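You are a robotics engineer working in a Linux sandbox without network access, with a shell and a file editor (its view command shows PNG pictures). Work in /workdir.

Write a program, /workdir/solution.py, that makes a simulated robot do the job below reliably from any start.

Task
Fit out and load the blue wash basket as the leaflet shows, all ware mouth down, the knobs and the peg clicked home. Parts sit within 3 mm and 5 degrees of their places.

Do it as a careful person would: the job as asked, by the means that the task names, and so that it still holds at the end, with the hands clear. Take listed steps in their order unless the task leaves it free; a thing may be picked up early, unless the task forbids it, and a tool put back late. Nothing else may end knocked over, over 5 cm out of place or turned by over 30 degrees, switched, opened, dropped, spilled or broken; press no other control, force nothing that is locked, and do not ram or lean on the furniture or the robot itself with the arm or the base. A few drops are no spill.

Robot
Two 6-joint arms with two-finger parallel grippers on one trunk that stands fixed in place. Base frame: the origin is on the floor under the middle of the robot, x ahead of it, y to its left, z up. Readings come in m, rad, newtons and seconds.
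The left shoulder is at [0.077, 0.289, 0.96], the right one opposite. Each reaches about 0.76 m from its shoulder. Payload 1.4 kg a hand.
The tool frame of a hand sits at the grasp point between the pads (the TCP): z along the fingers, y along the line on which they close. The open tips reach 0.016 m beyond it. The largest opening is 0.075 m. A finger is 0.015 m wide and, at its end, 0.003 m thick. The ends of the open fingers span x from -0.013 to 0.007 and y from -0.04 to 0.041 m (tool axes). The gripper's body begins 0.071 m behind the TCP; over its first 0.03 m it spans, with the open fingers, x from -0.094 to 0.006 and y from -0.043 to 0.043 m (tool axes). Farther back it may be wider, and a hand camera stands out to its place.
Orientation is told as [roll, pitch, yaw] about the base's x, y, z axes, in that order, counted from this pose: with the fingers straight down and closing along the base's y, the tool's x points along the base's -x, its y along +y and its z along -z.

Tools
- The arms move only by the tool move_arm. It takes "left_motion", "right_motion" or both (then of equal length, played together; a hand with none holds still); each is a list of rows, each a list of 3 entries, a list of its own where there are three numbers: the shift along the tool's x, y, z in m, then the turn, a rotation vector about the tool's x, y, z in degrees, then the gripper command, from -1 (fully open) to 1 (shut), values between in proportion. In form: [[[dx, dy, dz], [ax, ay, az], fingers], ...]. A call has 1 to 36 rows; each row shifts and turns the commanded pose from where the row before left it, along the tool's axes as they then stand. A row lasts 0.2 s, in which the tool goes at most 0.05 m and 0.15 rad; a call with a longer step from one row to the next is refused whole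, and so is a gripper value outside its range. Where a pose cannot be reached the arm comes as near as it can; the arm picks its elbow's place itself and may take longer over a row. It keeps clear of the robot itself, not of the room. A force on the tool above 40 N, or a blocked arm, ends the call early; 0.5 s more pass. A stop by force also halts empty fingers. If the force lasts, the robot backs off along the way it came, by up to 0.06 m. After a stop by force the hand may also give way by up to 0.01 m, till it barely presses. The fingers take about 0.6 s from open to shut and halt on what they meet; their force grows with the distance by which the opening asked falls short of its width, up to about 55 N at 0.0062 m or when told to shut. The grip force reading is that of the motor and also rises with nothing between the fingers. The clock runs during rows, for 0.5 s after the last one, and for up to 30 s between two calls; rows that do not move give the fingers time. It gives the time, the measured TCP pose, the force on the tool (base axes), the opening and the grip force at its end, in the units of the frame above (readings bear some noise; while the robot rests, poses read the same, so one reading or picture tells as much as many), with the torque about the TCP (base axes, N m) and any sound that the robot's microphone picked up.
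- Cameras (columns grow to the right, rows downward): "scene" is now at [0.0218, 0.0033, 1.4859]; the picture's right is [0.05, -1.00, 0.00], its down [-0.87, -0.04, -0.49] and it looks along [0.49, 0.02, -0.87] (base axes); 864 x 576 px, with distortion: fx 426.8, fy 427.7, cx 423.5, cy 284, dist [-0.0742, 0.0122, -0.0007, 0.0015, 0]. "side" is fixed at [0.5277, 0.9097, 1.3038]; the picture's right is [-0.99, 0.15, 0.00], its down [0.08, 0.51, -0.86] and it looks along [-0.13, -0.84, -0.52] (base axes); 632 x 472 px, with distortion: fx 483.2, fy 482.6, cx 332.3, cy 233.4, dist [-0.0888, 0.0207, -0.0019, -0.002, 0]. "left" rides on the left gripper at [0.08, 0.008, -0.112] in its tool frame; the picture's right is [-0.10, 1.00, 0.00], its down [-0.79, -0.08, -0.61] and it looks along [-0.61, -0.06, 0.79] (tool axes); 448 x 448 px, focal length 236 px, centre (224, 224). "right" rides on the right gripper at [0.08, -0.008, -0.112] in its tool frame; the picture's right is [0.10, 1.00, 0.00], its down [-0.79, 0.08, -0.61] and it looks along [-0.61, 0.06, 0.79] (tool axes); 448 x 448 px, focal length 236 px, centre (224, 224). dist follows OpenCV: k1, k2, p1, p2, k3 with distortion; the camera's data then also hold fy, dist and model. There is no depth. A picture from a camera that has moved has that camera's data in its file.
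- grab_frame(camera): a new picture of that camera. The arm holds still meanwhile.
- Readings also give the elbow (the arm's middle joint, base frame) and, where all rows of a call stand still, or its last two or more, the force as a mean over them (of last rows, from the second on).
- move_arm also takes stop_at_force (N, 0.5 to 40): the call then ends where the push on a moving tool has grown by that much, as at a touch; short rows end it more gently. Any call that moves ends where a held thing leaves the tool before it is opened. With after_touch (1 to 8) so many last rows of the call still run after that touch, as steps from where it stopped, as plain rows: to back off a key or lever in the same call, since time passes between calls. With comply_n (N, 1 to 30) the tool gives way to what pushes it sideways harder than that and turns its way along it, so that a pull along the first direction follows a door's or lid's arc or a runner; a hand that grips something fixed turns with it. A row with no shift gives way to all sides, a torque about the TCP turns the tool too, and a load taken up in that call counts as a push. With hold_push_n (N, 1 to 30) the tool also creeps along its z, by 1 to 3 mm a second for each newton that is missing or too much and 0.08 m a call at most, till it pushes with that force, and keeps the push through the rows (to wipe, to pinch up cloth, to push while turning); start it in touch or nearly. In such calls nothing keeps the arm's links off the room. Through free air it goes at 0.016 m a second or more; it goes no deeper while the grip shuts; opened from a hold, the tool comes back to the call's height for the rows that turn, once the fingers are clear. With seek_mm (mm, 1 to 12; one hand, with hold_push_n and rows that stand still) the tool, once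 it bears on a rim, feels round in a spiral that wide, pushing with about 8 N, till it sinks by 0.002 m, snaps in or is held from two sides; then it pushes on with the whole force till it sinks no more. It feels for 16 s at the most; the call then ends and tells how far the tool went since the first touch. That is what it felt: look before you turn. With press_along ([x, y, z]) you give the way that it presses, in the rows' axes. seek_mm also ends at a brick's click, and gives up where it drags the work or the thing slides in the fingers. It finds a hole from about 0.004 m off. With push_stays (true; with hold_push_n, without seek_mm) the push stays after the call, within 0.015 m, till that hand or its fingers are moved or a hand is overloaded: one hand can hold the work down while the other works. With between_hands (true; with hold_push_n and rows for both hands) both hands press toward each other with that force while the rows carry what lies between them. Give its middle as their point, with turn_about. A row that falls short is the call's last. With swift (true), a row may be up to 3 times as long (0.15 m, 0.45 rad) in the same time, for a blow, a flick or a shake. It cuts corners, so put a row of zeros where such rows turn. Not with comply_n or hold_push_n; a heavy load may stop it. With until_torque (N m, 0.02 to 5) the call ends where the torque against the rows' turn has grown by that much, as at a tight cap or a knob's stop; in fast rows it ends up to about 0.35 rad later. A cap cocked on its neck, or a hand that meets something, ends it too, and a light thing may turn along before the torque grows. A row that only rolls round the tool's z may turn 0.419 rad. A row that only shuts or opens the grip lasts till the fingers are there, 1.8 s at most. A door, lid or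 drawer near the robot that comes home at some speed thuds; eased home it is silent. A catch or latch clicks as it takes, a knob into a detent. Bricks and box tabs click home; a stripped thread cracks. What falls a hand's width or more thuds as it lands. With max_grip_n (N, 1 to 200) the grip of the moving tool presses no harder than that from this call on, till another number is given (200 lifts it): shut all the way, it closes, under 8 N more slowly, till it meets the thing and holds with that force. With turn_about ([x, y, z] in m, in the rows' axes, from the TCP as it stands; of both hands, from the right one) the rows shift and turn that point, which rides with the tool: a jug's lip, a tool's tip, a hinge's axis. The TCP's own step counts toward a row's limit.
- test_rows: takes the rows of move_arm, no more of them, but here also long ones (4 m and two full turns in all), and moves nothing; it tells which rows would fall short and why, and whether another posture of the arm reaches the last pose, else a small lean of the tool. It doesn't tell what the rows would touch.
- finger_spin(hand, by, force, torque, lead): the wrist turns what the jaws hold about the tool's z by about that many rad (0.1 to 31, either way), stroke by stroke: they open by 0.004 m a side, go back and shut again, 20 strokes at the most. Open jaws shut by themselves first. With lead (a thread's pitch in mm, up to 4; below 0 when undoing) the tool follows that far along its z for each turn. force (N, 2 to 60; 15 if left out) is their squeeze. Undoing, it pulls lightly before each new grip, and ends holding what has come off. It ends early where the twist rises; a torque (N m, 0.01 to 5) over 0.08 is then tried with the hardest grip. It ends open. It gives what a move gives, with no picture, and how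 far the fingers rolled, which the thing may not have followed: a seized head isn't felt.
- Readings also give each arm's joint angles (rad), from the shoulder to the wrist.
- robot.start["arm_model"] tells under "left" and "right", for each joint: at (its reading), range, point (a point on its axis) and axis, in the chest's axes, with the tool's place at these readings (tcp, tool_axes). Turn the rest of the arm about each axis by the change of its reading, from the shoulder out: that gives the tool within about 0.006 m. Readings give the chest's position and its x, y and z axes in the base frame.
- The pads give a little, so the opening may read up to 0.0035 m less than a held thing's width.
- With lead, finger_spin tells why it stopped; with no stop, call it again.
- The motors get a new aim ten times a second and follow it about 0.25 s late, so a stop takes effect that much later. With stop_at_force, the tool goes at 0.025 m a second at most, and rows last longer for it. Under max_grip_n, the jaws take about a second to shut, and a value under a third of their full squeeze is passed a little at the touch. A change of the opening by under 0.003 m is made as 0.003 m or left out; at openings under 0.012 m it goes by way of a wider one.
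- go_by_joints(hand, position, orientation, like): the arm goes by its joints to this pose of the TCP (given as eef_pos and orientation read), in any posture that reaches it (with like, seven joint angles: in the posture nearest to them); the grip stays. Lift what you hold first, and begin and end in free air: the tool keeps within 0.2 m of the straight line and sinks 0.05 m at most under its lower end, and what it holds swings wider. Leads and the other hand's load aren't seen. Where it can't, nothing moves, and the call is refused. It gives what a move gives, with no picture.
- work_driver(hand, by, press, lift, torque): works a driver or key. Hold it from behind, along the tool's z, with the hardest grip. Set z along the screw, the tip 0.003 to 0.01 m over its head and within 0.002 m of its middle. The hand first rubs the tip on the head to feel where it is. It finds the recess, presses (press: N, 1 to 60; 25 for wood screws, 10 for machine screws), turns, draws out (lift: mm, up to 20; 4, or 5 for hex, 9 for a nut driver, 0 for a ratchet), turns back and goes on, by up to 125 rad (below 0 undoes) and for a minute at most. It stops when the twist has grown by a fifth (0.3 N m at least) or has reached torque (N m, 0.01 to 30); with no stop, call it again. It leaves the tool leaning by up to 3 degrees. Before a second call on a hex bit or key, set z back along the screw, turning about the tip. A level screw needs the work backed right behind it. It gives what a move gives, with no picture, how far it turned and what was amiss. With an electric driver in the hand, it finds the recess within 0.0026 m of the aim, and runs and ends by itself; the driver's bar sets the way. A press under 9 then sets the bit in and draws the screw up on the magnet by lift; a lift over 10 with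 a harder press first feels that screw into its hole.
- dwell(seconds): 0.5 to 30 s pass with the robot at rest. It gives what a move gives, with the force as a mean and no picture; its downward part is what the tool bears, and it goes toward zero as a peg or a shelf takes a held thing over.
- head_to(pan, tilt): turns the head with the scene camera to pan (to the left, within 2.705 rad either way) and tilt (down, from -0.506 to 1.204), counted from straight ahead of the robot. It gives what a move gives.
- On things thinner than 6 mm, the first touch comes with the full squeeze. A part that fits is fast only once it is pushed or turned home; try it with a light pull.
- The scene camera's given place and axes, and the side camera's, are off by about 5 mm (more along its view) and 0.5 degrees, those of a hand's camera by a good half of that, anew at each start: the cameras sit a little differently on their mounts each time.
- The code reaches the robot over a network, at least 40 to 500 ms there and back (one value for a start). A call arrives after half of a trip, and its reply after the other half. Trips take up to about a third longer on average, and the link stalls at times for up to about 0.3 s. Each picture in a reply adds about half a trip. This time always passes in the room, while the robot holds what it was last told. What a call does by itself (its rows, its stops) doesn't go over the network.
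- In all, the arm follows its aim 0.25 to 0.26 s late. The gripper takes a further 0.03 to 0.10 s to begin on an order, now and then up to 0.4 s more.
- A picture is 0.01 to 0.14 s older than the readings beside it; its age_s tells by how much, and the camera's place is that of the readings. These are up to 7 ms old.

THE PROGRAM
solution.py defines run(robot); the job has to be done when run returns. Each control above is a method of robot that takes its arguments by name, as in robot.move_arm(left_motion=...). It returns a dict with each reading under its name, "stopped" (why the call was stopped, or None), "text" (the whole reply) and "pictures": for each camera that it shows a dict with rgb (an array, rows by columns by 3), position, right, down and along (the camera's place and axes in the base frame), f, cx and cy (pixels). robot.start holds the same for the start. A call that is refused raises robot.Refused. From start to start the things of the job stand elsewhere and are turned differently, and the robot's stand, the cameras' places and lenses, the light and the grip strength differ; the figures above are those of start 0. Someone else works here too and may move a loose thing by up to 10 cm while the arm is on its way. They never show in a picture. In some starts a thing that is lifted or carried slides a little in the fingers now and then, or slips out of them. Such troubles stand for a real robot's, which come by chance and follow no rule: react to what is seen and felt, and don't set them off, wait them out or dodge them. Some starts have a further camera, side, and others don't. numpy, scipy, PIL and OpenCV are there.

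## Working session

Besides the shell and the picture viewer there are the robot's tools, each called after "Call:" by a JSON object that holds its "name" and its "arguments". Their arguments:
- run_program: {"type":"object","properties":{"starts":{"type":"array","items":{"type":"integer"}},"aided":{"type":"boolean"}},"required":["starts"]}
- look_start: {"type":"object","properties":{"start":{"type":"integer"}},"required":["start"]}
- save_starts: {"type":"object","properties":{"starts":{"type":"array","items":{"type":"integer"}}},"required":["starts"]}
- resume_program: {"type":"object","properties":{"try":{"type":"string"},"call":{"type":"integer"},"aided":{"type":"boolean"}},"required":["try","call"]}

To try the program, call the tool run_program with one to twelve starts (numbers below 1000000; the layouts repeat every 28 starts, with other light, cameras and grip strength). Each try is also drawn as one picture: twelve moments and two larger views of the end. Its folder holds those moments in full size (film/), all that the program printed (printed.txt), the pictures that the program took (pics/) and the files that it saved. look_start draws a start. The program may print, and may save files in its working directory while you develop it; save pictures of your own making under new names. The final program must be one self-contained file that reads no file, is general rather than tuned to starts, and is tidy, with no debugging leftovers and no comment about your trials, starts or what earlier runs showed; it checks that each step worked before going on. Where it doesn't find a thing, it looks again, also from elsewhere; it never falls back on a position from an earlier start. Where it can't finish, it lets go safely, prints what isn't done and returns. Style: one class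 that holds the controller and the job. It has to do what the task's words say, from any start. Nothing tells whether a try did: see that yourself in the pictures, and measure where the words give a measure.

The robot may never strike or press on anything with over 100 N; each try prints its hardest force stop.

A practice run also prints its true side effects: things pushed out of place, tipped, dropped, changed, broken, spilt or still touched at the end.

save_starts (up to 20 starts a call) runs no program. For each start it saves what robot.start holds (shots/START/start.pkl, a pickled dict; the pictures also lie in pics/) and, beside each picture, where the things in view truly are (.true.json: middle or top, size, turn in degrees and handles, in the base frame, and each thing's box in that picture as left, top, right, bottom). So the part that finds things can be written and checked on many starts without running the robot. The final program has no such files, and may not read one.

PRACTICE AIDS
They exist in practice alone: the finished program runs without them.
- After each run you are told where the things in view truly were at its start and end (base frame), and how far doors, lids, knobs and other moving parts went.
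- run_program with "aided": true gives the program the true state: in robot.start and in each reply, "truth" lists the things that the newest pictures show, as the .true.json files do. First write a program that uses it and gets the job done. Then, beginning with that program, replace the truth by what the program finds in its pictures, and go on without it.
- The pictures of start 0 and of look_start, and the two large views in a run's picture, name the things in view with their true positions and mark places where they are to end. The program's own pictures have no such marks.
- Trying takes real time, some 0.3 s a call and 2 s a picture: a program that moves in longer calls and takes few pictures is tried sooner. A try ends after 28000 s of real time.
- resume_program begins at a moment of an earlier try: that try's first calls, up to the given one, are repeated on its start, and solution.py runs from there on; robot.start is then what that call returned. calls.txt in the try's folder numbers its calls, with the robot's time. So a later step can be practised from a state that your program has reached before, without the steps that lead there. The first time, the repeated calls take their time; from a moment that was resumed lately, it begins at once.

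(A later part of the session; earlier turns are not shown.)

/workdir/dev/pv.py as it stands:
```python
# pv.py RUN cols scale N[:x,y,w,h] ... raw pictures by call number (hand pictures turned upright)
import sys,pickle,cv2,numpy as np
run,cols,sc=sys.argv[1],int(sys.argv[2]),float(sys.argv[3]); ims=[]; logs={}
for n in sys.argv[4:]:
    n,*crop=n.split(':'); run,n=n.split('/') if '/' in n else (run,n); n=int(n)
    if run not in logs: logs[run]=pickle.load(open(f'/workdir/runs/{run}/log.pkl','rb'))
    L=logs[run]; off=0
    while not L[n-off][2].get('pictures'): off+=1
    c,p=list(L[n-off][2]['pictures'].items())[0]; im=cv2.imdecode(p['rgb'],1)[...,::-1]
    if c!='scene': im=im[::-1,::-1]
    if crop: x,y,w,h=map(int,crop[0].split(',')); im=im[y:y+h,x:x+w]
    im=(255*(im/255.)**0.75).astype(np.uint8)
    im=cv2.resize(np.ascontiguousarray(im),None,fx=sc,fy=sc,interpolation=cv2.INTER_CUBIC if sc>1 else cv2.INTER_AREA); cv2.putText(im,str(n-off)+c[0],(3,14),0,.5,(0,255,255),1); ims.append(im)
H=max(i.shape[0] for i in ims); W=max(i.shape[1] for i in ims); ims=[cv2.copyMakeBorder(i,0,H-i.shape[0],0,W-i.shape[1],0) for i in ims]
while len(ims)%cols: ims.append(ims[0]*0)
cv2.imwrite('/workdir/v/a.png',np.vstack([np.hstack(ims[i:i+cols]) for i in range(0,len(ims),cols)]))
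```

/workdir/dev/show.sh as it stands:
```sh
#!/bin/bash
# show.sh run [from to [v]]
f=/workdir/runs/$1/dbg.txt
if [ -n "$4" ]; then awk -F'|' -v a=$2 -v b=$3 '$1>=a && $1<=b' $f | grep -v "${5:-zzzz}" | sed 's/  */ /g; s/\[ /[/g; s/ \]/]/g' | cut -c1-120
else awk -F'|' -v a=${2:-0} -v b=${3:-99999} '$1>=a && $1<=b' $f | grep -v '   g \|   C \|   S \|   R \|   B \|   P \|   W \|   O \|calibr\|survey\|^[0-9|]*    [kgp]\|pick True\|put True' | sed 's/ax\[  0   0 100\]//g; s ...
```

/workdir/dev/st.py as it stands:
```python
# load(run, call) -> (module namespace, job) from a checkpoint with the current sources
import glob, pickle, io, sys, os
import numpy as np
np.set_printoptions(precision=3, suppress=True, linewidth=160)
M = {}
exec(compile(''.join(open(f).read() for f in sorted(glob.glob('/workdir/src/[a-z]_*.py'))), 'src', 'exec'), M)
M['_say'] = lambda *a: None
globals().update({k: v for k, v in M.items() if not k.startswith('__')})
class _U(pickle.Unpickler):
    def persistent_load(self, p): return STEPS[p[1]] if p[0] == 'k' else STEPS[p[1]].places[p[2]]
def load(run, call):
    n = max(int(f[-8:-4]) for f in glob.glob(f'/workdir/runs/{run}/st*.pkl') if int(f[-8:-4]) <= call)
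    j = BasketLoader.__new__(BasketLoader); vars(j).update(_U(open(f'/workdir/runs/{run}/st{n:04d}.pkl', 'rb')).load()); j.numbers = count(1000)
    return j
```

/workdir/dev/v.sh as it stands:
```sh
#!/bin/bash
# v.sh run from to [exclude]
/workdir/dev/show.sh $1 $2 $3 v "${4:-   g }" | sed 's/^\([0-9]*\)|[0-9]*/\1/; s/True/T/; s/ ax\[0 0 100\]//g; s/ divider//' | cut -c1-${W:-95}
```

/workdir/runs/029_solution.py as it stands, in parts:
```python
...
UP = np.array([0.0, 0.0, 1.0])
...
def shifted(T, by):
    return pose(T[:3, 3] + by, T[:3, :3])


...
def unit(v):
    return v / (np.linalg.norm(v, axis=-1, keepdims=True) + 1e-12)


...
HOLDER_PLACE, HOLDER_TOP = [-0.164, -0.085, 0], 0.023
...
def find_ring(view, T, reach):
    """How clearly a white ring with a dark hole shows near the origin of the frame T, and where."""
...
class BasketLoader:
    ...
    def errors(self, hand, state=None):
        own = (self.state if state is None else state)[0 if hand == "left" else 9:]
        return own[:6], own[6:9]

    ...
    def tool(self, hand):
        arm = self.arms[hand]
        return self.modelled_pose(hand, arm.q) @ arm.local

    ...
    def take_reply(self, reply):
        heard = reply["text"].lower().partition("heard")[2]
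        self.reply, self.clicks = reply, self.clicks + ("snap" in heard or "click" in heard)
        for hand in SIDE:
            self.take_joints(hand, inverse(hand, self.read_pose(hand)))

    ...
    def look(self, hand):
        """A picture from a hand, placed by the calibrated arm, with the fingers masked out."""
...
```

```bash
cd /workdir; for r in 029_start252 029_start254 029_start260 029_start265 029_start266 028_start234; do echo == $r; grep -h '   S \|swung\|PLAN peg' runs/$r/dbg.txt | cut -c1-110 | sed 's/  */ /g' | head -30; done; python3 dev/pv.py 029_start257 4 1.0 251:100,100,248,220 258:100,100,248,220 270:100,100,248,220 327:100,100,248,220
```

```text
== 029_start252
56|163 PLAN peg [ 331 -299 758] ax[-69 72 5] right tilt -90 w20 cost 12 -> stage [401 5 758] ax[-87 49 
73|205 PLAN peg [ 332 -300 758] ax[-69 72 4] right tilt -75 w20 cost 13 -> stage [382 -25 758] ax[-51 86 
101|268 PLAN peg [383 -27 760] ax[-51 86 4] right tilt 75 w20 cost 7 -> place [289 6 794] ax[ 0 0 100]
115|322 S [-1.9 2.2 -1.6] [-0.5 0.9 0. ] [1.4, -0.6, -0.8] 4.7
116|324 S [-0.2 0.3 0.8] [-0.5 0.9 0. ] [0.8, -2.0, 1.6] 4.3
119|327 swung 40 [-1.2 -0.3 12.1]
123|337 S [-1.3 2.1 -0.2] [-0.5 0.9 0. ] [0.4, -0.8, 0.0] 4.9
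124|338 S [ 1. -1.7 -0.4] [-0.5 0.9 0. ] [1.6, -1.2, 1.1] 4.7
127|341 swung 15 [-1.6 -0.4 11.6]
== 029_start254
56|151 PLAN peg [ 412 -208 757] ax[ 48 -88 0] right tilt 120 w20 cost 15 -> stage [435 143 758] ax[88 47 0
80|234 PLAN peg [435 145 761] ax[90 44 -2] left tilt 75 w20 cost 6 -> place [323 147 794] ax[ 0 0 100] t3
95|278 S [-0. 1.2 0.1] [-0.5 0.9 0. ] [-0.4, 0.9, 1.3] 5.1
98|281 swung 77 [-3.1 0.1 9.9]
120|328 PLAN peg [434 145 760] ax[91 40 -7] left tilt 75 w20 cost 13 -> place [323 147 794] ax[ 0 0 100] t4
134|366 S [-0.4 0.2 0.2] [-0.5 0.9 0. ] [0.3, -1.2, 0.3] 5.7
137|370 swung 76 [-2.2 0.1 13. ]
143|381 S [-1. 1.8 -0.7] [-0.5 0.9 0. ] [0.8, -2.5, 0.7] 5.2
144|382 S [-0.7 0.7 0.6] [-0.5 0.9 0. ] [0.6, -2.3, 2.3] 4.5
147|385 swung 81 [-2.8 0.1 13.4]
153|397 S [-0.9 2. 0.4] [-0.5 0.9 0. ] [1.3, -1.9, -0.2] 4.5
154|398 S [-0.7 0.5 0. ] [-0.5 0.9 0. ] [1.1, -1.8, 0.0] 4.9
157|402 swung 85 [-2.9 0. 13.2]
163|414 S [-0.8 1.8 0.2] [-0.5 0.9 0. ] [2.6, -2.6, -0.4] 5.4
164|415 S [-0.3 0.2 -0.2] [-0.5 0.9 0. ] [0.9, -2.6, -0.4] 4.7
167|418 swung 85 [-2.9 -0. 13. ]
173|430 S [-1. 1.3 -0.1] [-0.5 0.9 0. ] [0.7, -2.2, 0.2] 5.3
174|431 S [-0.7 0.5 0.6] [-0.5 0.9 0. ] [0.6, -1.9, 2.1] 5.5
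177|435 swung 85 [-2.8 -0. 12.8]
183|447 S [-1.1 2.4 0.2] [-0.5 0.9 0. ] [1.0, -2.9, -0.2] 4.6
184|449 S [-0.6 0.3 -0.1] [-0.5 0.9 0. ] [0.4, -1.3, 0.2] 5.3
187|452 swung 86 [-2.9 0. 12.6]
193|464 S [-1. 2. 1.] [-0.5 0.9 0. ] [1.9, -3.2, 0.3] 4.5
194|465 S [-0.8 1.2 1. ] [-0.5 0.9 0. ] [1.9, -3.1, -0.8] 4.9
197|468 swung 92 [-3. -0. 12.3]
214|503 PLAN peg [432 143 759] ax[92 39 -2] left tilt 90 w20 cost 18 -> stage [414 114 758] ax[88 47 0] t8
242|576 PLAN peg [414 112 760] ax[89 46 2] left tilt 64 w20 cost 9 -> place [323 147 794] ax[ 0 0 100] t5
257|620 S [-0.3 2. -1.2] [-0.5 0.9 0. ] [1.5, -1.9, 0.3] 4.7
258|621 S [-0.3 1.4 -0.5] [-0.5 0.9 0. ] [0.1, -0.8, 1.8] 5.1
261|624 swung 65 [-2.9 0. 15.2]
== 029_start260
56|157 PLAN peg [ 407 -246 769] ax[ 0 -1 -100] right tilt -135 w20 cost 28 -> stage [424 68 759] ax[ 76 
73|195 PLAN peg [ 407 -245 769] ax[ 1 0 -100] left tilt -135 w20 cost 29 -> stage [424 68 759] ax[-77 -
104|268 PLAN peg [435 82 759] ax[84 54 2] left tilt 75 w20 cost 7 -> place [333 97 794] ax[ 0 0 100] t2
121|310 S [-2.7 0.4 1.7] [-0.5 0.9 0. ] [2.6, -2.2, -0.9] 5.2
122|312 S [-3.1 -1.8 1.9] [-0.5 0.9 0. ] [1.8, -1.2, -0.5] 5.7
125|315 swung 81 [-2.6 0. 9.5]
131|327 S [-1.2 2.1 -0.5] [-0.5 0.9 0. ] [2.8, -3.9, -1.5] 5.7
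132|329 S [-1. 1.5 -0.3] [-0.5 0.9 0. ] [3.0, -3.0, -1.3] 5.7
133|330 S [-1. 1. 0.1] [-0.5 0.9 0. ] [1.0, -0.8, 0.3] 5.9
136|334 swung 81 [-2.6 -0. 9.5]
142|346 S [-1.2 2.2 0.3] [-0.5 0.9 0. ] [1.1, -2.7, -0.3] 4.6
143|348 S [-0.8 0.9 -1.1] [-0.5 0.9 0. ] [2.1, -4.1, -0.8] 4.8
146|351 swung 82 [-3.1 -0.1 9.8]
152|364 S [-2. 2.6 -0.4] [-0.5 0.9 0. ] [2.0, -2.7, -1.1] 5.8
153|365 S [-2.1 1.9 -0.2] [-0.5 0.9 0. ] [1.2, -2.6, 0.2] 5.4
154|366 S [-1.8 1.4 0.6] [-0.5 0.9 0. ] [1.5, -1.4, 1.9] 5.1
158|371 swung 80 [-3.4 -0. 10. ]
180|416 PLAN peg [423 64 759] ax[100 -1 0] right tilt 90 w20 cost 10 -> place [333 97 794] ax[ 0 0 100
198|477 S [ 0.5 -2. 0.4] [-0.7 -0.7 0. ] [1.8, 0.9, 0.0] 3.8
201|480 swung 33 [-1.4 -0.1 11.4]
205|490 S [ 0.3 -1.2 0.6] [-0.5 -0.9 0. ] [-0.2, 1.9, 0.9] 5.5
208|493 swung 18 [-1.9 -0.2 11.3]
== 029_start265
56|159 PLAN peg [ 291 -223 759] ax[-97 -23 4] right tilt nan w31 cost 14 -> stage [383 77 758] ax[85 52 0
75|213 PLAN peg [ 290 -224 759] ax[-97 -23 5] left tilt nan w31 cost 15 -> stage [432 108 758] ax[ 52 -85 
104|291 PLAN peg [424 106 762] ax[ 49 -87 11] left tilt 75 w20 cost 5 -> place [290 104 794] ax[ 0 0 100] 
121|344 PLAN peg [424 105 759] ax[ 50 -87 -4] left tilt 90 w20 cost 7 -> place [290 103 794] ax[ 0 0 100] 
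135|393 S [-1.3 1.6 0.6] [-0.5 0.9 0. ] [1.9, -3.4, -0.5] 5.6
136|394 S [-0.4 0.9 0.5] [-0.5 0.9 0. ] [1.7, -1.3, -0.4] 4.7
139|398 swung 87 [-0.8 0. 12.2]
145|411 S [-1.9 2. -1.6] [-0.5 0.9 0. ] [2.1, -2.5, -0.4] 5.1
146|412 S [-1.4 1.6 -0.7] [-0.5 0.9 0. ] [0.8, -1.2, 2.6] 5.6
147|413 S [-0.8 1.9 -0.7] [-0.5 0.9 0. ] [0.0, -0.7, 3.1] 5.5
151|418 swung 88 [-0.9 0. 12.3]
160|437 S [-2.9 2.5 -1.7] [-0.5 0.9 0. ] [2.3, -3.4, -0.2] 5.0
161|438 S [-2.5 2. -0.6] [-0.5 0.9 0. ] [1.7, -2.4, 0.1] 4.9
162|440 S [-1.7 1.9 -0.2] [-0.5 0.9 0. ] [-0.4, -0.5, 2.5] 4.9
166|444 swung 90 [-1.1 -0. 12.5]
172|459 S [-2.9 3.3 -0.4] [-0.5 0.9 0. ] [1.8, -2.7, -0.3] 5.4
173|461 S [-2.6 2.8 -0.6] [-0.5 0.9 0. ] [0.4, -3.0, -0.3] 5.3
174|462 S [-1.7 2.8 -0.2] [-0.5 0.9 0. ] [2.0, -1.9, 2.0] 5.2
178|467 swung 91 [-1.3 -0.1 12.3]
184|481 S [-0.2 5.1 -1.8] [-0.5 0.9 0. ] [0.8, -2.0, 0.5] 4.7
185|482 S [ 0.3 4.5 -2.1] [-0.5 0.9 0. ] [1.5, -3.1, 0.9] 4.8
186|483 S [ 0.4 4.2 -1.3] [-0.5 0.9 0. ] [0.6, -2.6, 3.1] 4.6
190|488 swung 99 [-1.4 0. 12. ]
196|503 S [-2.9 3.2 0.4] [-0.5 0.9 0. ] [3.2, -4.2, 0.6] 4.8
197|504 S [-2. 2.3 0.3] [-0.5 0.9 0. ] [1.8, -3.9, -1.0] 4.9
198|506 S [-1.6 1.8 0.8] [-0.5 0.9 0. ] [1.6, -3.6, -0.2] 4.5
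202|510 swung 99 [-1.1 -0. 11.3]
208|522 S [ 2.1 4.5 -1.3] [-0.5 0.9 0. ] [1.1, -2.7, 1.1] 4.3
209|523 S [ 3.5 3.9 -1.8] [-0.5 0.9 0. ] [-0.3, -3.5, 1.1] 4.6
210|524 S [ 3.6 3.7 -0.8] [-0.5 0.9 0. ] [-0.2, -2.1, 2.0] 4.7
== 029_start266
56|169 PLAN peg [ 404 -323 753] ax[29 96 0] right tilt nan w31 cost 20 -> stage [450 -3 758] ax[-53 85 0
82|230 PLAN peg [449 -6 760] ax[-52 86 2] right tilt 75 w20 cost 7 -> place [356 25 794] ax[ 0 0 100] 
98|295 S [-0.8 -2. -2.3] [-1. 0. 0.] [0.6, -0.3, -0.2] 4.7
101|298 swung 68 [-1.2 0.2 8.4]
105|309 S [-3.4 -0.4 -4.5] [-1. 0. 0.] [1.5, 0.0, 0.0] 5.3
106|310 S [ 1.3 0.5 -0.3] [-1. 0. 0.] [2.2, -0.5, 0.3] 5.2
109|314 swung 59 [-1.1 0.4 8. ]
113|324 S [-4.1 -2.3 -4.6] [-1. 0. 0.] [1.0, 0.4, -0.1] 4.3
114|325 S [-4.4 -1.9 -3.8] [-1. 0. 0.] [1.0, 0.8, 2.6] 4.8
115|326 S [-4.1 -1.6 -3.4] [-1. 0. 0.] [0.8, 1.5, 1.9] 4.4
119|331 swung 39 [-0.7 0.3 8. ]
123|344 S [-1.9 3.7 -1.8] [-0.5 0.9 0. ] [0.7, -1.8, 0.1] 6.1
124|346 S [-1.5 2.3 -1.5] [-0.5 0.9 0. ] [0.6, -1.7, 2.0] 5.5
125|348 S [-0.5 0.9 -1.1] [-0.5 0.9 0. ] [-0.5, -2.3, 2.4] 5.9
128|351 swung 24 [-1.1 0.3 7.8]
== 028_start234
56|155 PLAN peg [ 289 -238 756] ax[-25 -97 6] right tilt nan w31 cost 43 -> stage [382 66 758] ax[85 52 0
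82|227 PLAN peg [382 63 759] ax[84 55 1] left tilt 75 w20 cost 6 -> place [289 93 794] ax[ 0 0 100] t3
94|273 S [-3.5 6.8 -4.4] [-0.5 0.9 0. ] [1.3, -2.4, 0.5] 3.6
95|274 S [-2.8 7. -4.2] [-0.5 0.9 0. ] [1.2, -3.3, 0.4] 3.6
96|275 S [-2.1 6.8 -4.1] [-0.5 0.9 0. ] [1.8, -3.9, 0.1] 3.7
100|280 swung 43 [ 0.1 0.1 12.5]
104|290 S [-4.5 8.4 -2.5] [-0.5 0.9 0. ] [1.5, -1.3, 1.3] 4.4
105|291 S [-3.7 7.2 -2.2] [-0.5 0.9 0. ] [0.9, -2.5, 1.3] 4.4
106|293 S [-2.2 5. -3.1] [-0.5 0.9 0. ] [1.3, -3.8, 0.4] 4.7
110|297 swung 30 [-0.2 0.2 12.1]
114|306 S [-4.1 8.8 -2.6] [-0.5 0.9 0. ] [1.8, -3.1, -0.2] 5.2
115|308 S [-2.7 6.7 -2. ] [-0.5 0.9 0. ] [0.9, -2.9, 0.3] 5.4
116|310 S [-1.2 5.6 -2.6] [-0.5 0.9 0. ] [2.6, -4.0, 0.3] 5.3
120|314 swung 30 [-0.1 0.2 12. ]
125|325 S [-2. 4.2 -3.3] [-0.5 0.9 0. ] [0.3, -0.4, 1.2] 5.7
126|327 S [-1.5 3.7 -3.3] [-0.5 0.9 0. ] [1.8, -2.3, 0.0] 5.1
127|328 S [-1. 3.9 -3.2] [-0.5 0.9 0. ] [0.7, -1.0, 2.1] 5.5
131|333 swung 30 [ 0.1 0.2 11.7]
139|348 S [-1.6 4.3 -3.3] [-0.5 0.9 0. ] [0.9, 0.3, 1.5] 5.0
140|350 S [-0.5 3.9 -3.2] [-0.5 0.9 0. ] [0.1, -2.1, 3.1] 5.5
141|351 S [-0.1 3.4 -3. ] [-0.5 0.9 0. ] [1.5, -1.8, 3.3] 5.7
145|357 swung 30 [-0. 0.2 11.8]
150|369 S [-2.5 4.5 -3.8] [-0.5 0.9 0. ] [0.9, -3.0, 1.7] 4.8
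151|371 S [-1.3 4.2 -2.9] [-0.5 0.9 0. ] [0.9, -1.1, 2.0] 5.2
152|372 S [-0.9 4. -2.5] [-0.5 0.9 0. ] [0.4, -0.7, 2.4] 5.8
156|378 swung 32 [-0.1 0.2 11.9]
172|415 PLAN peg [ 289 -206 755] ax[-36 93 -1] right tilt 90 w20 cost 10 -> place [288 94 794] ax[ 0 0 
184|451 S [2.3 2.3 1.5] [-0.5 -0.9 0. ] [1.0, -0.2, -1.0] 4.7
187|454 swung 95 [-0.7 -0.1 11.2]
194|477 S [-0.7 -3.3 -2.2] [-0.5 -0.9 0. ] [0.9, 1.5, -0.3] 4.9
```

View /workdir/v/a.png

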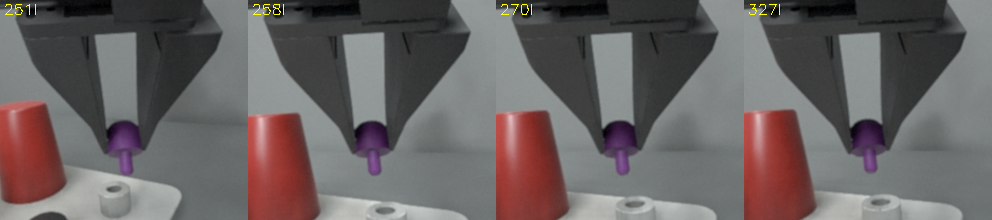

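```bash
cd /workdir; cat src/e_find.py | sed -n '/^def find_ring/,/^def [a-z]/p'; sed -n 1,60p src/d_vision.py; cat dev/x1.py; ls runs/029_start257/st*.pkl | tr '\n' ' '
```

```text
def find_ring(view, T, reach):
    """How clearly a white ring with a dark hole shows near the origin of the frame T, and where."""
    steps = np.arange(-reach, reach + 1e-6, 0.001)
    image, middles = contrast(view, "white"), np.array(list(product(steps, steps, [0])))
    ring = sample(image, project(view, T, middles[:, None] + np.vstack([0.006 * circle(12), 0.008 * circle(12)])))
    hole = sample(image, project(view, T, middles[:, None] + np.vstack([0.001 * circle(3), 0.003 * circle(8)])))
    values = np.percentile(ring, 20, axis=1) - hole.mean(1)
    return values.max(), apply(T, middles[values.argmax()])


def attitudes(kind, fallen):

# ---------------------------------------------------------------- pictures

CONTRAST = {"blue": lambda r, g, b: b - r, "orange": lambda r, g, b: r - 0.8 * g - 0.2 * b,
            "yellow": lambda r, g, b: g - b, "red": lambda r, g, b: r - g, "green": lambda r, g, b: g - r,
            "purple": lambda r, g, b: 70 * np.log((np.minimum(r, b) + 8) / (g + 8)),
            "dark": lambda r, g, b: -40 * np.log(8 + np.maximum(g, b)), "white": lambda r, g, b: (r + g) / 2}
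HUES = {"blue": (205, 240), "orange": (11, 32), "yellow": (36, 62), "red": (-12, 10), "green": (105, 165),
        "purple": (262, 315)}


def make_view(picture):
    """A picture as a white-balanced pinhole view, with the camera's pose as it was read."""
    rgb, f = picture["rgb"].astype(np.float32), picture["f"]
    K = np.array([[f, 0, picture["cx"] - 0.5], [0, f, picture["cy"] - 0.5], [0, 0, 1]])
    valid = np.ones(rgb.shape[:2], np.uint8)
    if "dist" in picture:
        lens = K.copy()
        lens[1, 1] = picture.get("fy", f)
        maps = cv2.initUndistortRectifyMap(lens, np.array(picture["dist"]), None, K, rgb.shape[1::-1], cv2.CV_32FC1)
        rgb = cv2.remap(rgb, *maps, cv2.INTER_CUBIC).clip(0, 255)
    valid[:2], valid[-2:], valid[:, :2], valid[:, -2:] = 0, 0, 0, 0
    some = rgb[::6, ::6].reshape(-1, 3)
    grey = some[(some.min(1) > 0.7 * some.max(1)) & (some.min(1) > 60) & (some.max(1) < 240)]
    if len(grey) > 50:
        rgb /= np.median(grey / grey.mean(1, keepdims=True), axis=0).astype(np.float32)
    axes = Rotation.from_matrix(np.array([picture[k] for k in ("right", "down", "along")]).T).as_matrix()
    return Record(rgb=rgb, f=f, centre=K[:2, 2], T=pose(picture["position"], axes), valid=valid, cache={})


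def project(view, T, points):
    """The pixels of points given in the frame T."""
    p = apply(inv(view.T) @ T, points)
    return view.centre + view.f * p[..., :2] / np.maximum(p[..., 2:], 0.01)


def on_plane(view, pixels, z):
    """Where the rays through the pixels meet the level plane at height z."""
    xy = (np.asarray(pixels, float) - view.centre) / view.f
    rays = np.concatenate([xy, np.ones_like(xy[..., :1])], -1) @ view.T[:3, :3].T
    return view.T[:3, 3] + rays * (z - view.T[2, 3]) / np.minimum(rays[..., 2:], -1e-3)


def sample(image, pixels, border=cv2.BORDER_REPLICATE):
    flat = pixels.reshape(-1, 2).astype(np.float32)
    padded = np.vstack([flat, np.zeros((256 - len(flat) % 256, 2), np.float32)]).reshape(-1, 256, 2)
    values = cv2.remap(image, padded, None, cv2.INTER_LINEAR, borderMode=border)
    return values.reshape((-1,) + image.shape[2:])[:len(flat)].reshape(pixels.shape[:-1] + image.shape[2:])


def is_valid(view, pixels):
    return sample(view.valid, pixels, cv2.BORDER_CONSTANT) > 0


def contrast(view, colour):
    """A picture in which things of that colour are bright; for steel and grey, all three channels."""
    if colour not in view.cache:
        image = cv2.GaussianBlur(view.rgb, (0, 0), 0.6)
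        view.cache[colour] = CONTRAST[colour](*cv2.split(image)) if colour in CONTRAST else image
    return view.cache[colour]
from st import *
import st, time, sys, glob
def ex(f):
    d,i,views,truth=pickle.load(open(f,'rb')); j=BasketLoader.__new__(BasketLoader); vars(j).update(st._U(io.BytesIO(d)).load()); return j,j.parts[i],views,truth
if __name__=='__main__':
  if sys.argv[1]=='-v': M['_FITS']=1; M['_say']=print; sys.argv.pop(1)
  for f in sys.argv[1:]:
    j,p,views,truth=ex(f)
    if p.kind in PUSH_FITS and len(sys.argv)>2: continue
    t=time.time(); fit=j.likeliest_fit(p,views); c=j.pose_of(p)[:3,3] if fit is None else fit.T[:3,3]
    tr=min([np.array(x['centre']) for x in truth or [] if p.kind.name.split()[0] in x['name']] or [c*0],key=lambda x:np.linalg.norm(x-c))
    print(f[-19:-4],p.kind.name[:5],fit is not None and ((c*1e3).round(),(fit.T[:3,2]*100).round()),'true',tr*1e3,p.note,'t%.0f'%(time.time()-t))
runs/029_start257/st0044.pkl runs/029_start257/st0070.pkl runs/029_start257/st0104.pkl runs/029_start257/st0207.pkl runs/029_start257/st0235.pkl runs/029_start257/st0337.pkl runs/029_start257/st0439.pkl runs/029_start257/st0478.pkl runs/029_start257/st0581.pkl runs/029_start257/st0606.pkl runs/029_start257/st0648.pkl runs/029_start257/st0761.pkl 
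```

```bash
cd /workdir; cat dev/tail.py
```

```text
# ================= development only
import pickle, time, io, base64, zlib, traceback
np.set_printoptions(precision=1, suppress=True, linewidth=200)
_TRUTH = {}; _G = globals(); _N = [0]; _LOG = []; _CLOCK = [0]; _SAVE = _G.get('_SAVE', True)
_IDS = {id(k): ('k', i) for i, k in enumerate(STEPS)}
_IDS.update({id(T): ('p', i, n) for i, k in enumerate(STEPS) for n, T in enumerate(k.places)})
class _P(pickle.Pickler):
    def persistent_id(self, o): return _IDS.get(id(o))
class _U(pickle.Unpickler):
    def persistent_load(self, p): return STEPS[p[1]] if p[0] == 'k' else STEPS[p[1]].places[p[2]]
def _dump(j):
    b = io.BytesIO(); d = {k: v for k, v in vars(j).items() if k not in ('robot', 'numbers', 'prepare', 'do_step')}
    d['reply'] = {k: v for k, v in d['reply'].items() if k not in ('pictures', 'truth', 'arm_model')}; _P(b).dump(d); return b.getvalue()
_OUT = open('dbg.txt', 'w') if _SAVE else None
def _say(*a): print('%d|%.0f' % (_N[0], _CLOCK[0]), *a, flush=True, file=_OUT)
class _Robot:
    def __init__(s, r): s.r = r; s.start = r.start; s.Refused = r.Refused; _LOG.append(('start', {}, {k: v for k, v in r.start.items() if k != 'pictures'}))
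    def __getattr__(s, name):
        def call(**kw):
            _N[0] += 1; r = getattr(s.r, name)(**kw); _CLOCK[0] = r.get('clock', _CLOCK[0]); q = dict(r)
            q['pictures'] = {c: {k: (cv2.imencode('.png', v)[1] if k == 'rgb' else v) for k, v in p.items()} for c, p in (r.get('pictures') or {}).items()} if _SAVE else {}
            _LOG.append((name, kw, q))
            if _N[0] > _G.get('_CAP', 900) + _G.get('_CALL', 0): raise RuntimeError('cap')
            if q['pictures'] and r.get('truth'): _TRUTH.update({t['name']: t for t in r['truth']}, all=r['truth'])
            if r.get('stopped'): _say('  STOP', r['stopped'][:110])
            for line in r.get('text', '').split('\n'):
                if any(w in line.lower() for w in ('heard', 'out of reach')): _say('  SOUND', line[-110:])
            return r
        return call
def _overlay(view, fit, tag):
    if not _SAVE or not hasattr(fit, 'pixels'): return
    im = cv2.resize(view.rgb.clip(0, 255).astype(np.uint8), None, fx=2, fy=2, interpolation=cv2.INTER_CUBIC)
    for p, f in zip(fit.pixels, fit.found): cv2.circle(im, tuple(int(x) for x in np.round((p * 2 + .5) * 16)), 10, (255, 255, 0) if f > .4 else (255, 0, 255), -1, cv2.LINE_AA, 4)
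    if im.shape[0] == 896: im = im[:640][::-1, ::-1]
    cv2.imwrite('o%04d_%s.jpg' % (_N[0], tag), np.ascontiguousarray(im[..., ::-1]), [1, 85])
_last = {}
def _keep(name):
    f = _G[name]
    def g(*a, **k): _last[name] = r = f(*a, **k); return r
    _G[name] = g
_keep('fit_basket'); _keep('track_part')
def _mm(A, B): v = to_vector(inv(A) @ B); return '%s%s' % (A[:3, :3] @ v[:3] * 1e3, np.degrees(A[:3, :3] @ v[3:]))
def _where(T): return '%s ax%s' % (np.round(T[:3, 3] * 1e3).astype(int), np.round(T[:3, 2] * 100).astype(int))
def _wrap(name, before=None, after=None):
    f = getattr(BasketLoader, name)
    def g(self, *a, **k):
        m = before(self, *a, **k) if before else None; r = f(self, *a, **k)
        if after: after(self, r, m, *a, **k)
        return r
    setattr(BasketLoader, name, g)
_wrap('sight_basket', lambda j, v, *a, **k: inv(j.tool(v.hand)) @ j.basket(), lambda j, r, m, v, *a, **k: (
    _say('   B', v.hand[0], r, '%.2f %.2f n%d' % (_last['fit_basket'].score, _last['fit_basket'].rim, _last['fit_basket'].count), _mm(j.basket() @ inv(m), j.tool(v.hand))),
    (not r or _last['fit_basket'].score < .45) and _overlay(v, _last['fit_basket'], 'B' + v.hand[0])))
_wrap('sight_part', lambda j, v, p, *a, **k: j.pose_of(p), lambda j, r, m, v, p, *a, **k: (
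    _say('   P', v.hand[0], p.kind.name[:5], p.frame, r, '%.2f n%d s%.1f' % (_last['track_part'].score, _last['track_part'].count, getattr(_last['track_part'], 'swell', 9)), _mm(m, j.pose_of(p))), _overlay(v, _last['track_part'], 'P' + v.hand[0])))
_wrap('survey', None, lambda j, r, m: (_say('survey', r, _where(j.basket()), round(np.degrees(j.state[20])), len(j.parts)), [_say('  ', p.kind.name, _where(j.pose_of(p))) for p in j.parts if p.kind in (PEG, KNOB, GRID)]))
_wrap('calibrate', None, lambda j, r, m, h: _say('calibrate', h, r, np.degrees(j.errors(h)[0]), j.errors(h)[1] * 1e3, (j.arms[h].mount - CAMERA_IN_TOOL[h])[:3, 3] * 1e3))
_wrap('drag_basket', None, lambda j, r, m, h, route: _say('drag', r, len(route), _where(j.basket()), round(np.degrees(j.state[20])), 'goal', _where(route[-1])))
_wrap('examine', lambda j, p: time.process_time(), lambda j, r, m, p: _say(' examine', p.kind.name, r, _where(j.pose_of(p)), '' if p.kind.round else 'x%s' % np.round(j.pose_of(p)[:3, 0] * 100).astype(int), getattr(p, 'note', ''), 't%.0f' % (time.process_time() - m)))
_wrap('search', None, lambda j, r, m, k: _say(' search', k.name, r, [_where(j.pose_of(p)) for p in j.of_kind(k) if p.place is None]))
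_wrap('plan', lambda j, *a, **k: time.process_time(), lambda j, r, m, *a, **k: _say('PLAN', None if r is None else '%s %s %s tilt %.0f w%.0f cost %.0f -> %s %s t%.0f' % (
    r.part.kind.name, _where(j.pose_of(r.part)), r.hand, grip_tilt(r.grip), r.width * 1e3, r.cost, 'stage' if r.target.place is None else 'place', _where(j.pose_of(r.target)), time.process_time() - m)))
_wrap('grip', None, lambda j, r, m, mv: _say(' pick', r, 'open %.1f' % (1e3 * j.opening(mv.hand)), 'F %.0f' % j.reply[mv.hand + '_finger_force']))
_wrap('watch', None, lambda j, r, m, h, p: (_say('   W', h[0], r is not None, '%.2f %.2f n%d' % (_last['fit_basket'].score, _last['fit_basket'].rim, _last['fit_basket'].count))))
_wrap('press', None, lambda j, r, m, h, T, p, f: _say('   Push %.0f' % f[-1], r, _mm(T, j.tool(h)), 'z%.1f' % (1e3 * (j.tool(h)[2, 3] - TABLE)), np.array(j.reply[h + '_wrist_force'])))
_wrap('creep', lambda j, *a: _N[0], lambda j, r, m, h, T, p: _say('   C', r, _N[0] - m, (apply(j.tool(h), p) - apply(T, p)) * 1e3, 'yaw %.1f' % np.degrees(yaw_of(j.tool(h) @ inv(T))), np.array(j.reply[h + '_wrist_force'])))
_wrap('observe', None, lambda j, r, m, mv, *a, **k: _say('   O', bool(r), (j.offsets(mv) * 1e3).round(1).tolist()))
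_wrap('set_aside', None, lambda j, r, m, mv: _say(' set_aside', j.held(mv.hand) is None))
_wrap('put', None, lambda j, r, m, mv: _say(' put', r))
_wrap('glide', None, lambda j, r, m, h, T, *a, **k: _say('    g', r, _mm(T, j.tool(h)), 'z%.1f' % (1e3 * (j.tool(h)[2, 3] - TABLE)), np.array(j.reply[h + '_wrist_force'])))
def _true(j, p, place):
    B = _TRUTH.get('wash basket'); c = [t for t in _TRUTH.get('all', []) if p.kind.name.split()[-1] in t['name'] and p.kind.name.split()[0] in t['name']]
    if not B or not c: return ''
    yaw = j.state[20] + wrap(rad(B['yaw']) - j.state[20], np.pi / 2); F = pose([*B['centre'][:2], TABLE], rz(yaw)) @ pose([0, .01, 0])
    return 'TRUE %s' % (min((apply(inv(F), t['centre']) - place[:3, 3] for t in c), key=np.linalg.norm) * 1e3)
_wrap('check_place', None, lambda j, r, m, p, t, *a: _say('CHECK', p.kind.name, r, 'click' if p.clicked else (p.T - t)[:3, 3] * 1e3, _true(j, p, t)))
_wrap('sync', None, lambda j, r, m, h: _say('    g sync', h, j.arms[h].synced, _mm(j.arms[h].command, j.read_pose(h))))
_wrap('find_basket_again', None, lambda j, r, m, h: _say(' refind', r, _where(j.basket()), round(np.degrees(j.state[20]))))
def _check(j, r, m, *a, **k):
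    if _SAVE: open('st%04d.pkl' % _N[0], 'wb').write(_dump(j))
_wrap('fit_one', None, _check); _wrap('prepare', None, _check)
def run(robot):
    t = time.process_time(); robot = _Robot(robot)
    try:
        if '_STATE' in _G:
            j = BasketLoader.__new__(BasketLoader); vars(j).update(_U(io.BytesIO(zlib.decompress(base64.b64decode(_STATE)))).load())
            j.robot, j.prepare, _N[0] = robot, lambda: True, _CALL; j.basket_misses = 0; j.numbers = count(1000)
        else: j = BasketLoader(robot)
        step = j.do_step
        def do_step(k):
            if '_ONLY' in _G and k.name[:2] not in _ONLY: return True
            r = step(k); _say('STEP', k.name, r)
            return True if '_INJECT' in _G else r or k in PUSH_FITS
        j.do_step = do_step
        if '_HOOK' in _G: _HOOK(j)
        _G['_J'] = j; j.run()
    except Exception as e: str(e) != 'cap' and print(traceback.format_exc()[-500:]); _say(traceback.format_exc()[-600:] if str(e) != 'cap' else 'CAP')
    finally:
        if _SAVE: pickle.dump(_LOG, open('log.pkl', 'wb'))
    print('cpu %.0f calls %d' % (time.process_time() - t, _N[0]))
# drop injection: _INJECT = {kind prefix: (first row, last row)}, each part at most once
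if '_INJECT' in _G:
    _DROP = {}; _RNG = [None]
    def _arm_drop(j, r, m, mv):
        span = _INJECT.get(mv.part.kind.name[:2])
        if _RNG[0] is None: _RNG[0] = np.random.default_rng(int(abs(j.state[18]) * 1e6))
        _DROP.clear()
        if r and span and len(mv.part.tried) == 1 and not getattr(mv.part, 'injected', False) and _RNG[0].random() < span[2] and _INJECT.get('n', 99) > 0:
            mv.part.injected = True; _INJECT['n'] = _INJECT.get('n', 99) - 1
            _DROP.update(hand=mv.hand, width=j.opening(mv.hand), rows=int(_RNG[0].integers(4, 8) if _RNG[0].random() < .45 else _RNG[0].integers(span[0], span[1])))
    _wrap('grip', None, _arm_drop)
    def _move_arm(s, **kw):
        plain = _Robot.__getattr__(s, 'move_arm'); key = _DROP.get('hand', '') + '_motion'
        if key not in kw: return plain(**kw)
        rows, k = kw[key], _DROP['rows']; _DROP['rows'] -= len(rows)
        if k >= len(rows): return plain(**kw)
        g = 1 - 2 * (_DROP['width'] + 0.007) / FULL_OPENING; still = [[0, 0, 0], [0, 0, 0]]; _DROP.clear(); _say('  INJECT row', k, 'of', len(rows))
        rows = rows[:k] + [[*r[:2], g] for r in (rows[k:] + [still] * 3)[:3]]
        plain(**{key: rows[-36:]}); r = plain(**{key: [still + [1.0]] * 3}); r['stopped'] = 'injected: the held thing left the tool'
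        return r
    _Robot.move_arm = _move_arm
_wrap('hand_over', None, lambda j, r, m, mv: _say(' hand_over', r, 'open %.1f' % (1e3 * j.opening(mv.hand))))
_wrap('lift', lambda j, mv: j.tool(mv.hand), lambda j, r, m, mv: (not r or abs(m[2, 1]) > .08) and _say(' lift', bool(r), 'roll %.0f' % np.degrees(np.arcsin(m[2, 1])), 'held' if j.held(mv.hand) else 'gone'))
def _dump_ex(j, p, views):
    if _SAVE and (p.tried or p.upset): pickle.dump((_dump(j), [id(q) for q in j.parts].index(id(p)), [Record(**dict(vars(v), cache={})) for v in views], _TRUTH.get('all')), open('ex%04d.pkl' % _N[0], 'wb'))
_wrap('likeliest_fit', _dump_ex)
```

```bash
cd /workdir/dev; cat > rv.py <<'EOF'
# helpers: view at a call from the log, with a checkpoint's calibration
from st import *
import cv2
_L={}
def log(run):
    if run not in _L: _L[run]=pickle.load(open(f'/workdir/runs/{run}/log.pkl','rb'))
    return _L[run]
def view_at(j,run,n):
    L=log(run)
    while not L[n][2].get('pictures'): n-=1
    c,p=list(L[n][2]['pictures'].items())[0]; p=dict(p,rgb=cv2.imdecode(p['rgb'],1))
    class R:
        def grab_frame(s,camera): return {'pictures':{c:p}}
    m=n
    while 'left_eef_pos' not in L[m][2]: m-=1
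    for k in range(max(0,m-3),m+1):
        if 'left_eef_pos' in L[k][2]: j.take_reply(dict(L[k][2],text=''))
    j.robot=R(); return j.look(c)
EOF
cat > t1.py <<'EOF'
from rv import *
run=sys.argv[1]; j=load(run,int(sys.argv[2]))
print('holder',j.fixtures[0][1][:3,3], 'err', np.degrees(j.errors('left')[0]), j.errors('left')[1]*1e3)
rays=[]
for n in map(int,sys.argv[3:]):
    j.arms['left'].local=np.eye(4); j.arms['right'].local=np.eye(4)
    v=view_at(j,run,n); v.valid[:]=1; top=shifted(j.fixtures[0][1],HOLDER_TOP*UP)
    c,m=find_ring(v,top,0.03); T=j.tool(v.hand)
    print(n,v.hand,round(c),m*1e3,'cam',v.T[:3,3]*1e3,'tool',T[:3,3]*1e3,'z',T[:3,2], 'q',np.degrees(j.arms[v.hand].q).round())
    if c>15: rays.append((v.T[:3,3],unit(m-v.T[:3,3])))
A=sum(np.eye(3)-np.outer(d,d) for o,d in rays); b=sum((np.eye(3)-np.outer(d,d))@o for o,d in rays)
print(np.linalg.solve(A,b)*1e3, np.linalg.eigvalsh(A))
EOF
export OMP_NUM_THREADS=1; python3 t1.py 029_start257 337 251 258 260 270 272 282 284; python3 t1.py 029_start257 337 44 46 48; python3 -c "
import pickle
L=pickle.load(open('../runs/029_start257/log.pkl','rb'))
for n in range(251,259):
    r=L[n][2]; print(n,L[n][0],len(L[n][1].get('left_motion',[])),[k for k in L[n][1] if 'motion' not in k],r.get('left_eef_pos'),r.get('left_orientation'),r.get('left_wrist_force'),r.get('left_grip_width'),r.get('left_finger_force'))
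"
```

```text
holder [ 0.411 -0.255  0.74 ] err [-0.196 -0.239  0.517  1.236 -1.139 -2.422] [ 4.027  2.449 -1.036]
251 left 56 [ 410.803 -253.647  763.   ] cam [ 330.849 -129.326  845.681] tool [ 393.231 -242.071  809.318] z [ 0.33  -0.524 -0.786] q [59. 72. 35. 33. 92.  4.]
258 left 51 [ 412.803 -257.647  763.   ] cam [ 355.239 -140.312  818.802] tool [ 416.741 -258.752  808.089] z [ 0.387 -0.654 -0.651] q [58. 68. 50. 12. 90.  1.]
260 left 42 [ 410.803 -252.647  763.   ] cam [ 330.676 -127.03   842.093] tool [ 392.895 -239.388  804.279] z [ 0.327 -0.515 -0.792] q [59. 72. 36. 33. 92.  3.]
270 left 43 [ 411.803 -258.647  763.   ] cam [ 354.866 -137.268  816.4  ] tool [ 415.488 -256.208  806.222] z [ 0.386 -0.657 -0.647] q [58. 67. 52. 10. 90.  1.]
272 left 53 [ 410.803 -252.647  763.   ] cam [ 330.185 -128.227  843.184] tool [ 392.599 -240.593  805.716] z [ 0.326 -0.518 -0.791] q [59. 72. 36. 33. 92.  4.]
282 left 45 [ 411.803 -258.647  763.   ] cam [ 354.342 -136.233  816.106] tool [ 415.318 -254.976  805.749] z [ 0.386 -0.656 -0.648] q [58. 67. 53. 10. 90.  1.]
284 left 34 [ 410.803 -252.647  763.   ] cam [ 330.08  -126.394  839.705] tool [ 392.536 -238.369  801.154] z [ 0.326 -0.51  -0.796] q [59. 72. 36. 33. 92.  3.]
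[ 404.304 -242.448  769.858] [0.043 6.957 7.   ]
holder [ 0.411 -0.255  0.74 ] err [-0.196 -0.239  0.517  1.236 -1.139 -2.422] [ 4.027  2.449 -1.036]
44 right 107 [ 400.803 -245.647  763.   ] cam [ 331.361 -255.285  917.112] tool [ 411.383 -236.165  805.734] z [-0.001 -0.007 -1.   ] q [10. 41. 88. 53. 89. -0.]
46 right 95 [ 401.803 -244.647  763.   ] cam [ 335.067 -159.074  963.187] tool [ 413.25  -184.982  851.875] z [-0.001  0.003 -1.   ] q [13. 38. 83. 62. 89. 36.]
48 right 106 [ 402.803 -244.647  763.   ] cam [ 359.74  -235.527  920.219] tool [ 421.756 -180.656  809.235] z [ 0.003  0.001 -1.   ] q [ 19.  45.  81.  57.  89. -18.]
[ 402.716 -245.312  760.453] [0.116 2.894 2.99 ]
251 grab_frame 0 ['camera'] None None None None None
252 move_arm 10 [] [0.421, -0.2762, 0.814] [-0.03, -0.894, -0.986] [-0.6, -0.9, -0.1] 0.0198 35.3
253 move_arm 5 [] [0.4192, -0.2807, 0.7905] [-0.035, -0.908, -0.978] [0.0, 0.0, -0.3] 0.0198 35.2
254 move_arm 1 ['max_grip_n'] [0.4196, -0.2817, 0.7883] [-0.033, -0.911, -0.979] [1.4, -0.3, -0.3] 0.0205 5.1
255 move_arm 11 [] [0.4096, -0.2588, 0.788] [-0.03, -0.899, -0.986] [1.0, -2.5, 0.5] 0.0205 5.4
256 move_arm 7 [] [0.4157, -0.2645, 0.8124] [-0.03, -0.89, -0.974] [-1.3, 2.1, -0.3] 0.0205 5.1
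257 move_arm 1 ['max_grip_n'] [0.4154, -0.2653, 0.8131] [-0.032, -0.889, -0.97] [0.3, 1.2, -0.2] 0.0198 37.6
258 grab_frame 0 ['camera'] None None None None None
```

```bash
cd /workdir; W=110 dev/v.sh 029_start253 85 215 '   g \|   P \|   B \|   W ' | head -90
```

```text
85 drag T 6 [412 4 740] -90 goal [408 2 740]
85 PLAN peg [380 -393 772] right tilt -0 w20 cost 2 -> place [300 4 794] t2
94 pick T open 19.6 F 34
102 O T [[-1.6, 1.7, 29.8]]
105 O T [[-0.4, -0.1, 24.2]]
112 C T 6 [-1.3 -1. 4.] yaw 0.0 [-0.6 -0.1 1.5]
113 Push 3 T [0.1 0. -1.1][0.1 -0.1 -0.] z74.8 [-0.1 1.7 3.5]
115 O T [[-1.3, -0.5, 11.2]]
125 C T 7 [0.1 -0.7 5.8] yaw -0.0 [1.1 0. 2.4]
126 Push 3 T [-0.9 -0.5 -2.1][-0.1 0.2 0.] z75.5 [-0.3 -0.1 3.3]
128 O T [[-1.6, -0.5, 11.6]]
138 C T 6 [-1.2 -1.6 7.1] yaw -0.0 [-1.9 -1.6 1.9]
139 Push 3 T [0.1 -0.3 -0.1][-0.1 -0. -0.] z78.7 [0.1 0.7 5.8]
141 O T [[1.7, -2.0, 15.1]]
145 O T [[1.6, 1.2, 23.4]]
150 C T 4 [0.1 -0.3 7.2] yaw -0.1 [-0.1 -1.1 3.2]
151 Push 3 T [0.3 -0.1 -0.1][-0. -0.1 -0.] z78.5 [0.4 0. 5.3]
153 O T [[-3.3, 0.2, 24.2]]
158 C T 2 [-0.2 -0.2 15.8] yaw 0.1 [-0.1 -0.2 7.2]
159 Push 3 T [0. 0.1 -0.][-0. -0. -0.3] z78.4 [0. -0.6 4.8]
161 O T [[2.6, 3.5, 16.0]]
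170 C T 6 [-1.6 -0.5 4.9] yaw 0.2 [-0.4 0.2 1.3]
171 Push 3 T [0.3 0. -0.2][-0. -0.1 -0.] z75.2 [-0.4 -0.4 3.5]
173 O T [[-2.7, -0.8, 13.0]]
177 O T [[0.5, 0.1, 26.4]]
185 C T 7 [-2. 0.2 4.1] yaw -0.1 [-1.8 -1.1 3.1]
186 Push 3 T [0.3 -0.6 -0.3][0.1 0.1 -0.1] z74.0 [-0.6 2. 3.3]
188 O T [[-6.2, -1.9, 21.1]]
194 C T 3 [0.3 1. 16.3] yaw -0.0 [1.1 1.6 7.4]
195 Push 3 T [0.2 -0.1 0.1][0.1 0.1 -0.1] z78.6 [-0.7 0.7 5.8]
197 O T [[1.8, -0.8, 23.0]]
203 C T 3 [-0.4 -1.1 15.4] yaw 0.1 [0. -1. 4.7]
204 Push 3 T [0.3 -0.2 -0.1][-0.1 -0.1 0.1] z78.8 [0.1 0.2 6.4]
206 O T [[5.7, -0.3, 21.9]]
211 O T [[2.2, 1.3, 23.6]]
214 C T 2 [0.6 0.5 13.5] yaw 0.1 [-0.5 -0.4 4.9]
215 Push 3 T [0.2 -0.1 -0.1][-0. -0. -0.] z78.6 [-0.7 -0.1 5.8]
```

```bash
cd /workdir; W=110 dev/v.sh 029_start255 116 200 '   g \|   P \|   B \|   W ' | head -50; echo; W=110 dev/v.sh 029_start260 208 290 '   g \|   P \|   B \|   W ' | head -50
```

```text
116 R [(28, 0.57, 29), (15, 0.94, 49), (14, 0.95, 49), (14, 0.95, 47), (14, 0.95, 47), (0, 0.95, 49)]
116 swung 0 [-1. 0. 9.6]
122 O T [[-0.8, 0.8, 27.7]]
126 O T [[-0.0, -0.0, 23.6]]
136 C T 9 [3. 0.3 3.2] yaw -0.2 [2.2 0.2 4.]
137 Push 3 T [0.1 -0.2 -0.5][-0.3 -0.3 0.1] z73.4 [2.2 -1.6 5.2]
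140 O T [[3.4, -0.6, 11.1]]
148 C T 5 [-1. -0.9 6.6] yaw 0.0 [-1.2 -1.6 1.9]
149 Push 3 T [0.4 0.1 -0.5][-0. -0.1 -0.2] z76.5 [1.9 0.7 6.5]
152 O T [[-0.9, -0.2, 13.1]]
164 C T 7 [1.8 0.3 3.3] yaw -0.1 [0.7 1.4 3.]
165 Push 3 T [0.3 -0.3 -0.5][-0.1 -0. 0.] z74.0 [0.2 1.4 5.1]
167 O T [[4.4, 0.1, 11.2]]
172 O T [[1.0, 1.8, 25.6]]
178 C T 5 [-0.4 -0.5 6.] yaw 0.3 [-0.3 -1.3 2.]
179 Push 3 T [0.2 -0.1 -0.4][-0.1 -0. 0.] z76.1 [0.2 0.5 5.2]
182 O T [[0.4, 1.0, 14.2]]
190 C T 5 [-1.2 -0.7 7.6] yaw 0.1 [-2. -2.1 2.]
191 Push 3 T [0.2 -0.4 -0.1][-0.1 -0.1 0.1] z77.7 [0.2 0. 5.6]
194 O T [[-2.1, 0.8, 13.6]]

208 R [(18, 0.96, 52), (18, 0.97, 52), (18, 0.97, 51), (17, 0.97, 51), (17, 0.96, 51), (-2, 0.82, 42)]
208 swung 18 [-1.9 -0.2 11.3]
212 O T [[-2.6, 0.5, 27.9]]
215 O T [[-1.9, 0.6, 24.5]]
219 C T 3 [1. 0.5 8.2] yaw 0.0 [-0.2 -0.6 0.2]
220 Push 3 T [-1.3 -1.5 -4.6][-0.5 0.5 0.] z77.0 [-0.6 1.1 3.3]
222 O T [[-0.5, -1.4, 11.4]]
231 C T 6 [-0.3 -0. 2.4] yaw 0.1 [-1.1 -1.2 1.9]
232 Push 3 T [-0.1 -0.3 -0.8][-0.1 0. 0.2] z75.1 [1.2 0.6 2.6]
234 O T [[0.0, 0.1, 10.5]]
241 C T 4 [-1.2 -0.1 4.6] yaw -0.1 [-0.7 0.3 1.3]
242 Push 3 T [-0.5 -0.2 -1.8][-0.1 0.1 0.2] z75.5 [0.1 1.1 3.2]
244 O T [[-0.0, 0.1, 10.4]]
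248 O T [[1.1, 0.5, 23.2]]
253 C T 4 [-1. 1.2 7.9] yaw 0.3 [-0.2 0.5 -0.3]
254 Push 3 T [-1.3 -2. -4.4][-0.6 0.4 -0.] z76.8 [0.9 -0.7 3.2]
256 O T [[-0.8, 0.7, 12.4]]
266 C T 7 [0. -0.4 5.2] yaw -0.2 [0.1 -0.8 2.1]
267 Push 3 T [-0.1 -0.4 -0.5][-0.1 -0. 0.3] z77.5 [1.5 0.4 3.2]
269 O T [[-0.9, 1.2, 12.3]]
276 C T 4 [-0.2 -0. 6.] yaw -0.1 [-0.7 0.9 4.3]
277 Push 3 T [-0.5 -0.2 -0.4][-0. 0.1 0.] z78.6 [-1.1 -0.8 4.9]
279 O T [[-3.0, 0.3, 12.7]]
283 O T [[-1.9, 0.0, 24.0]]
290 C T 6 [-1.1 -2.2 4.7] yaw 0.3 [-1.3 -2.1 0.8]
```

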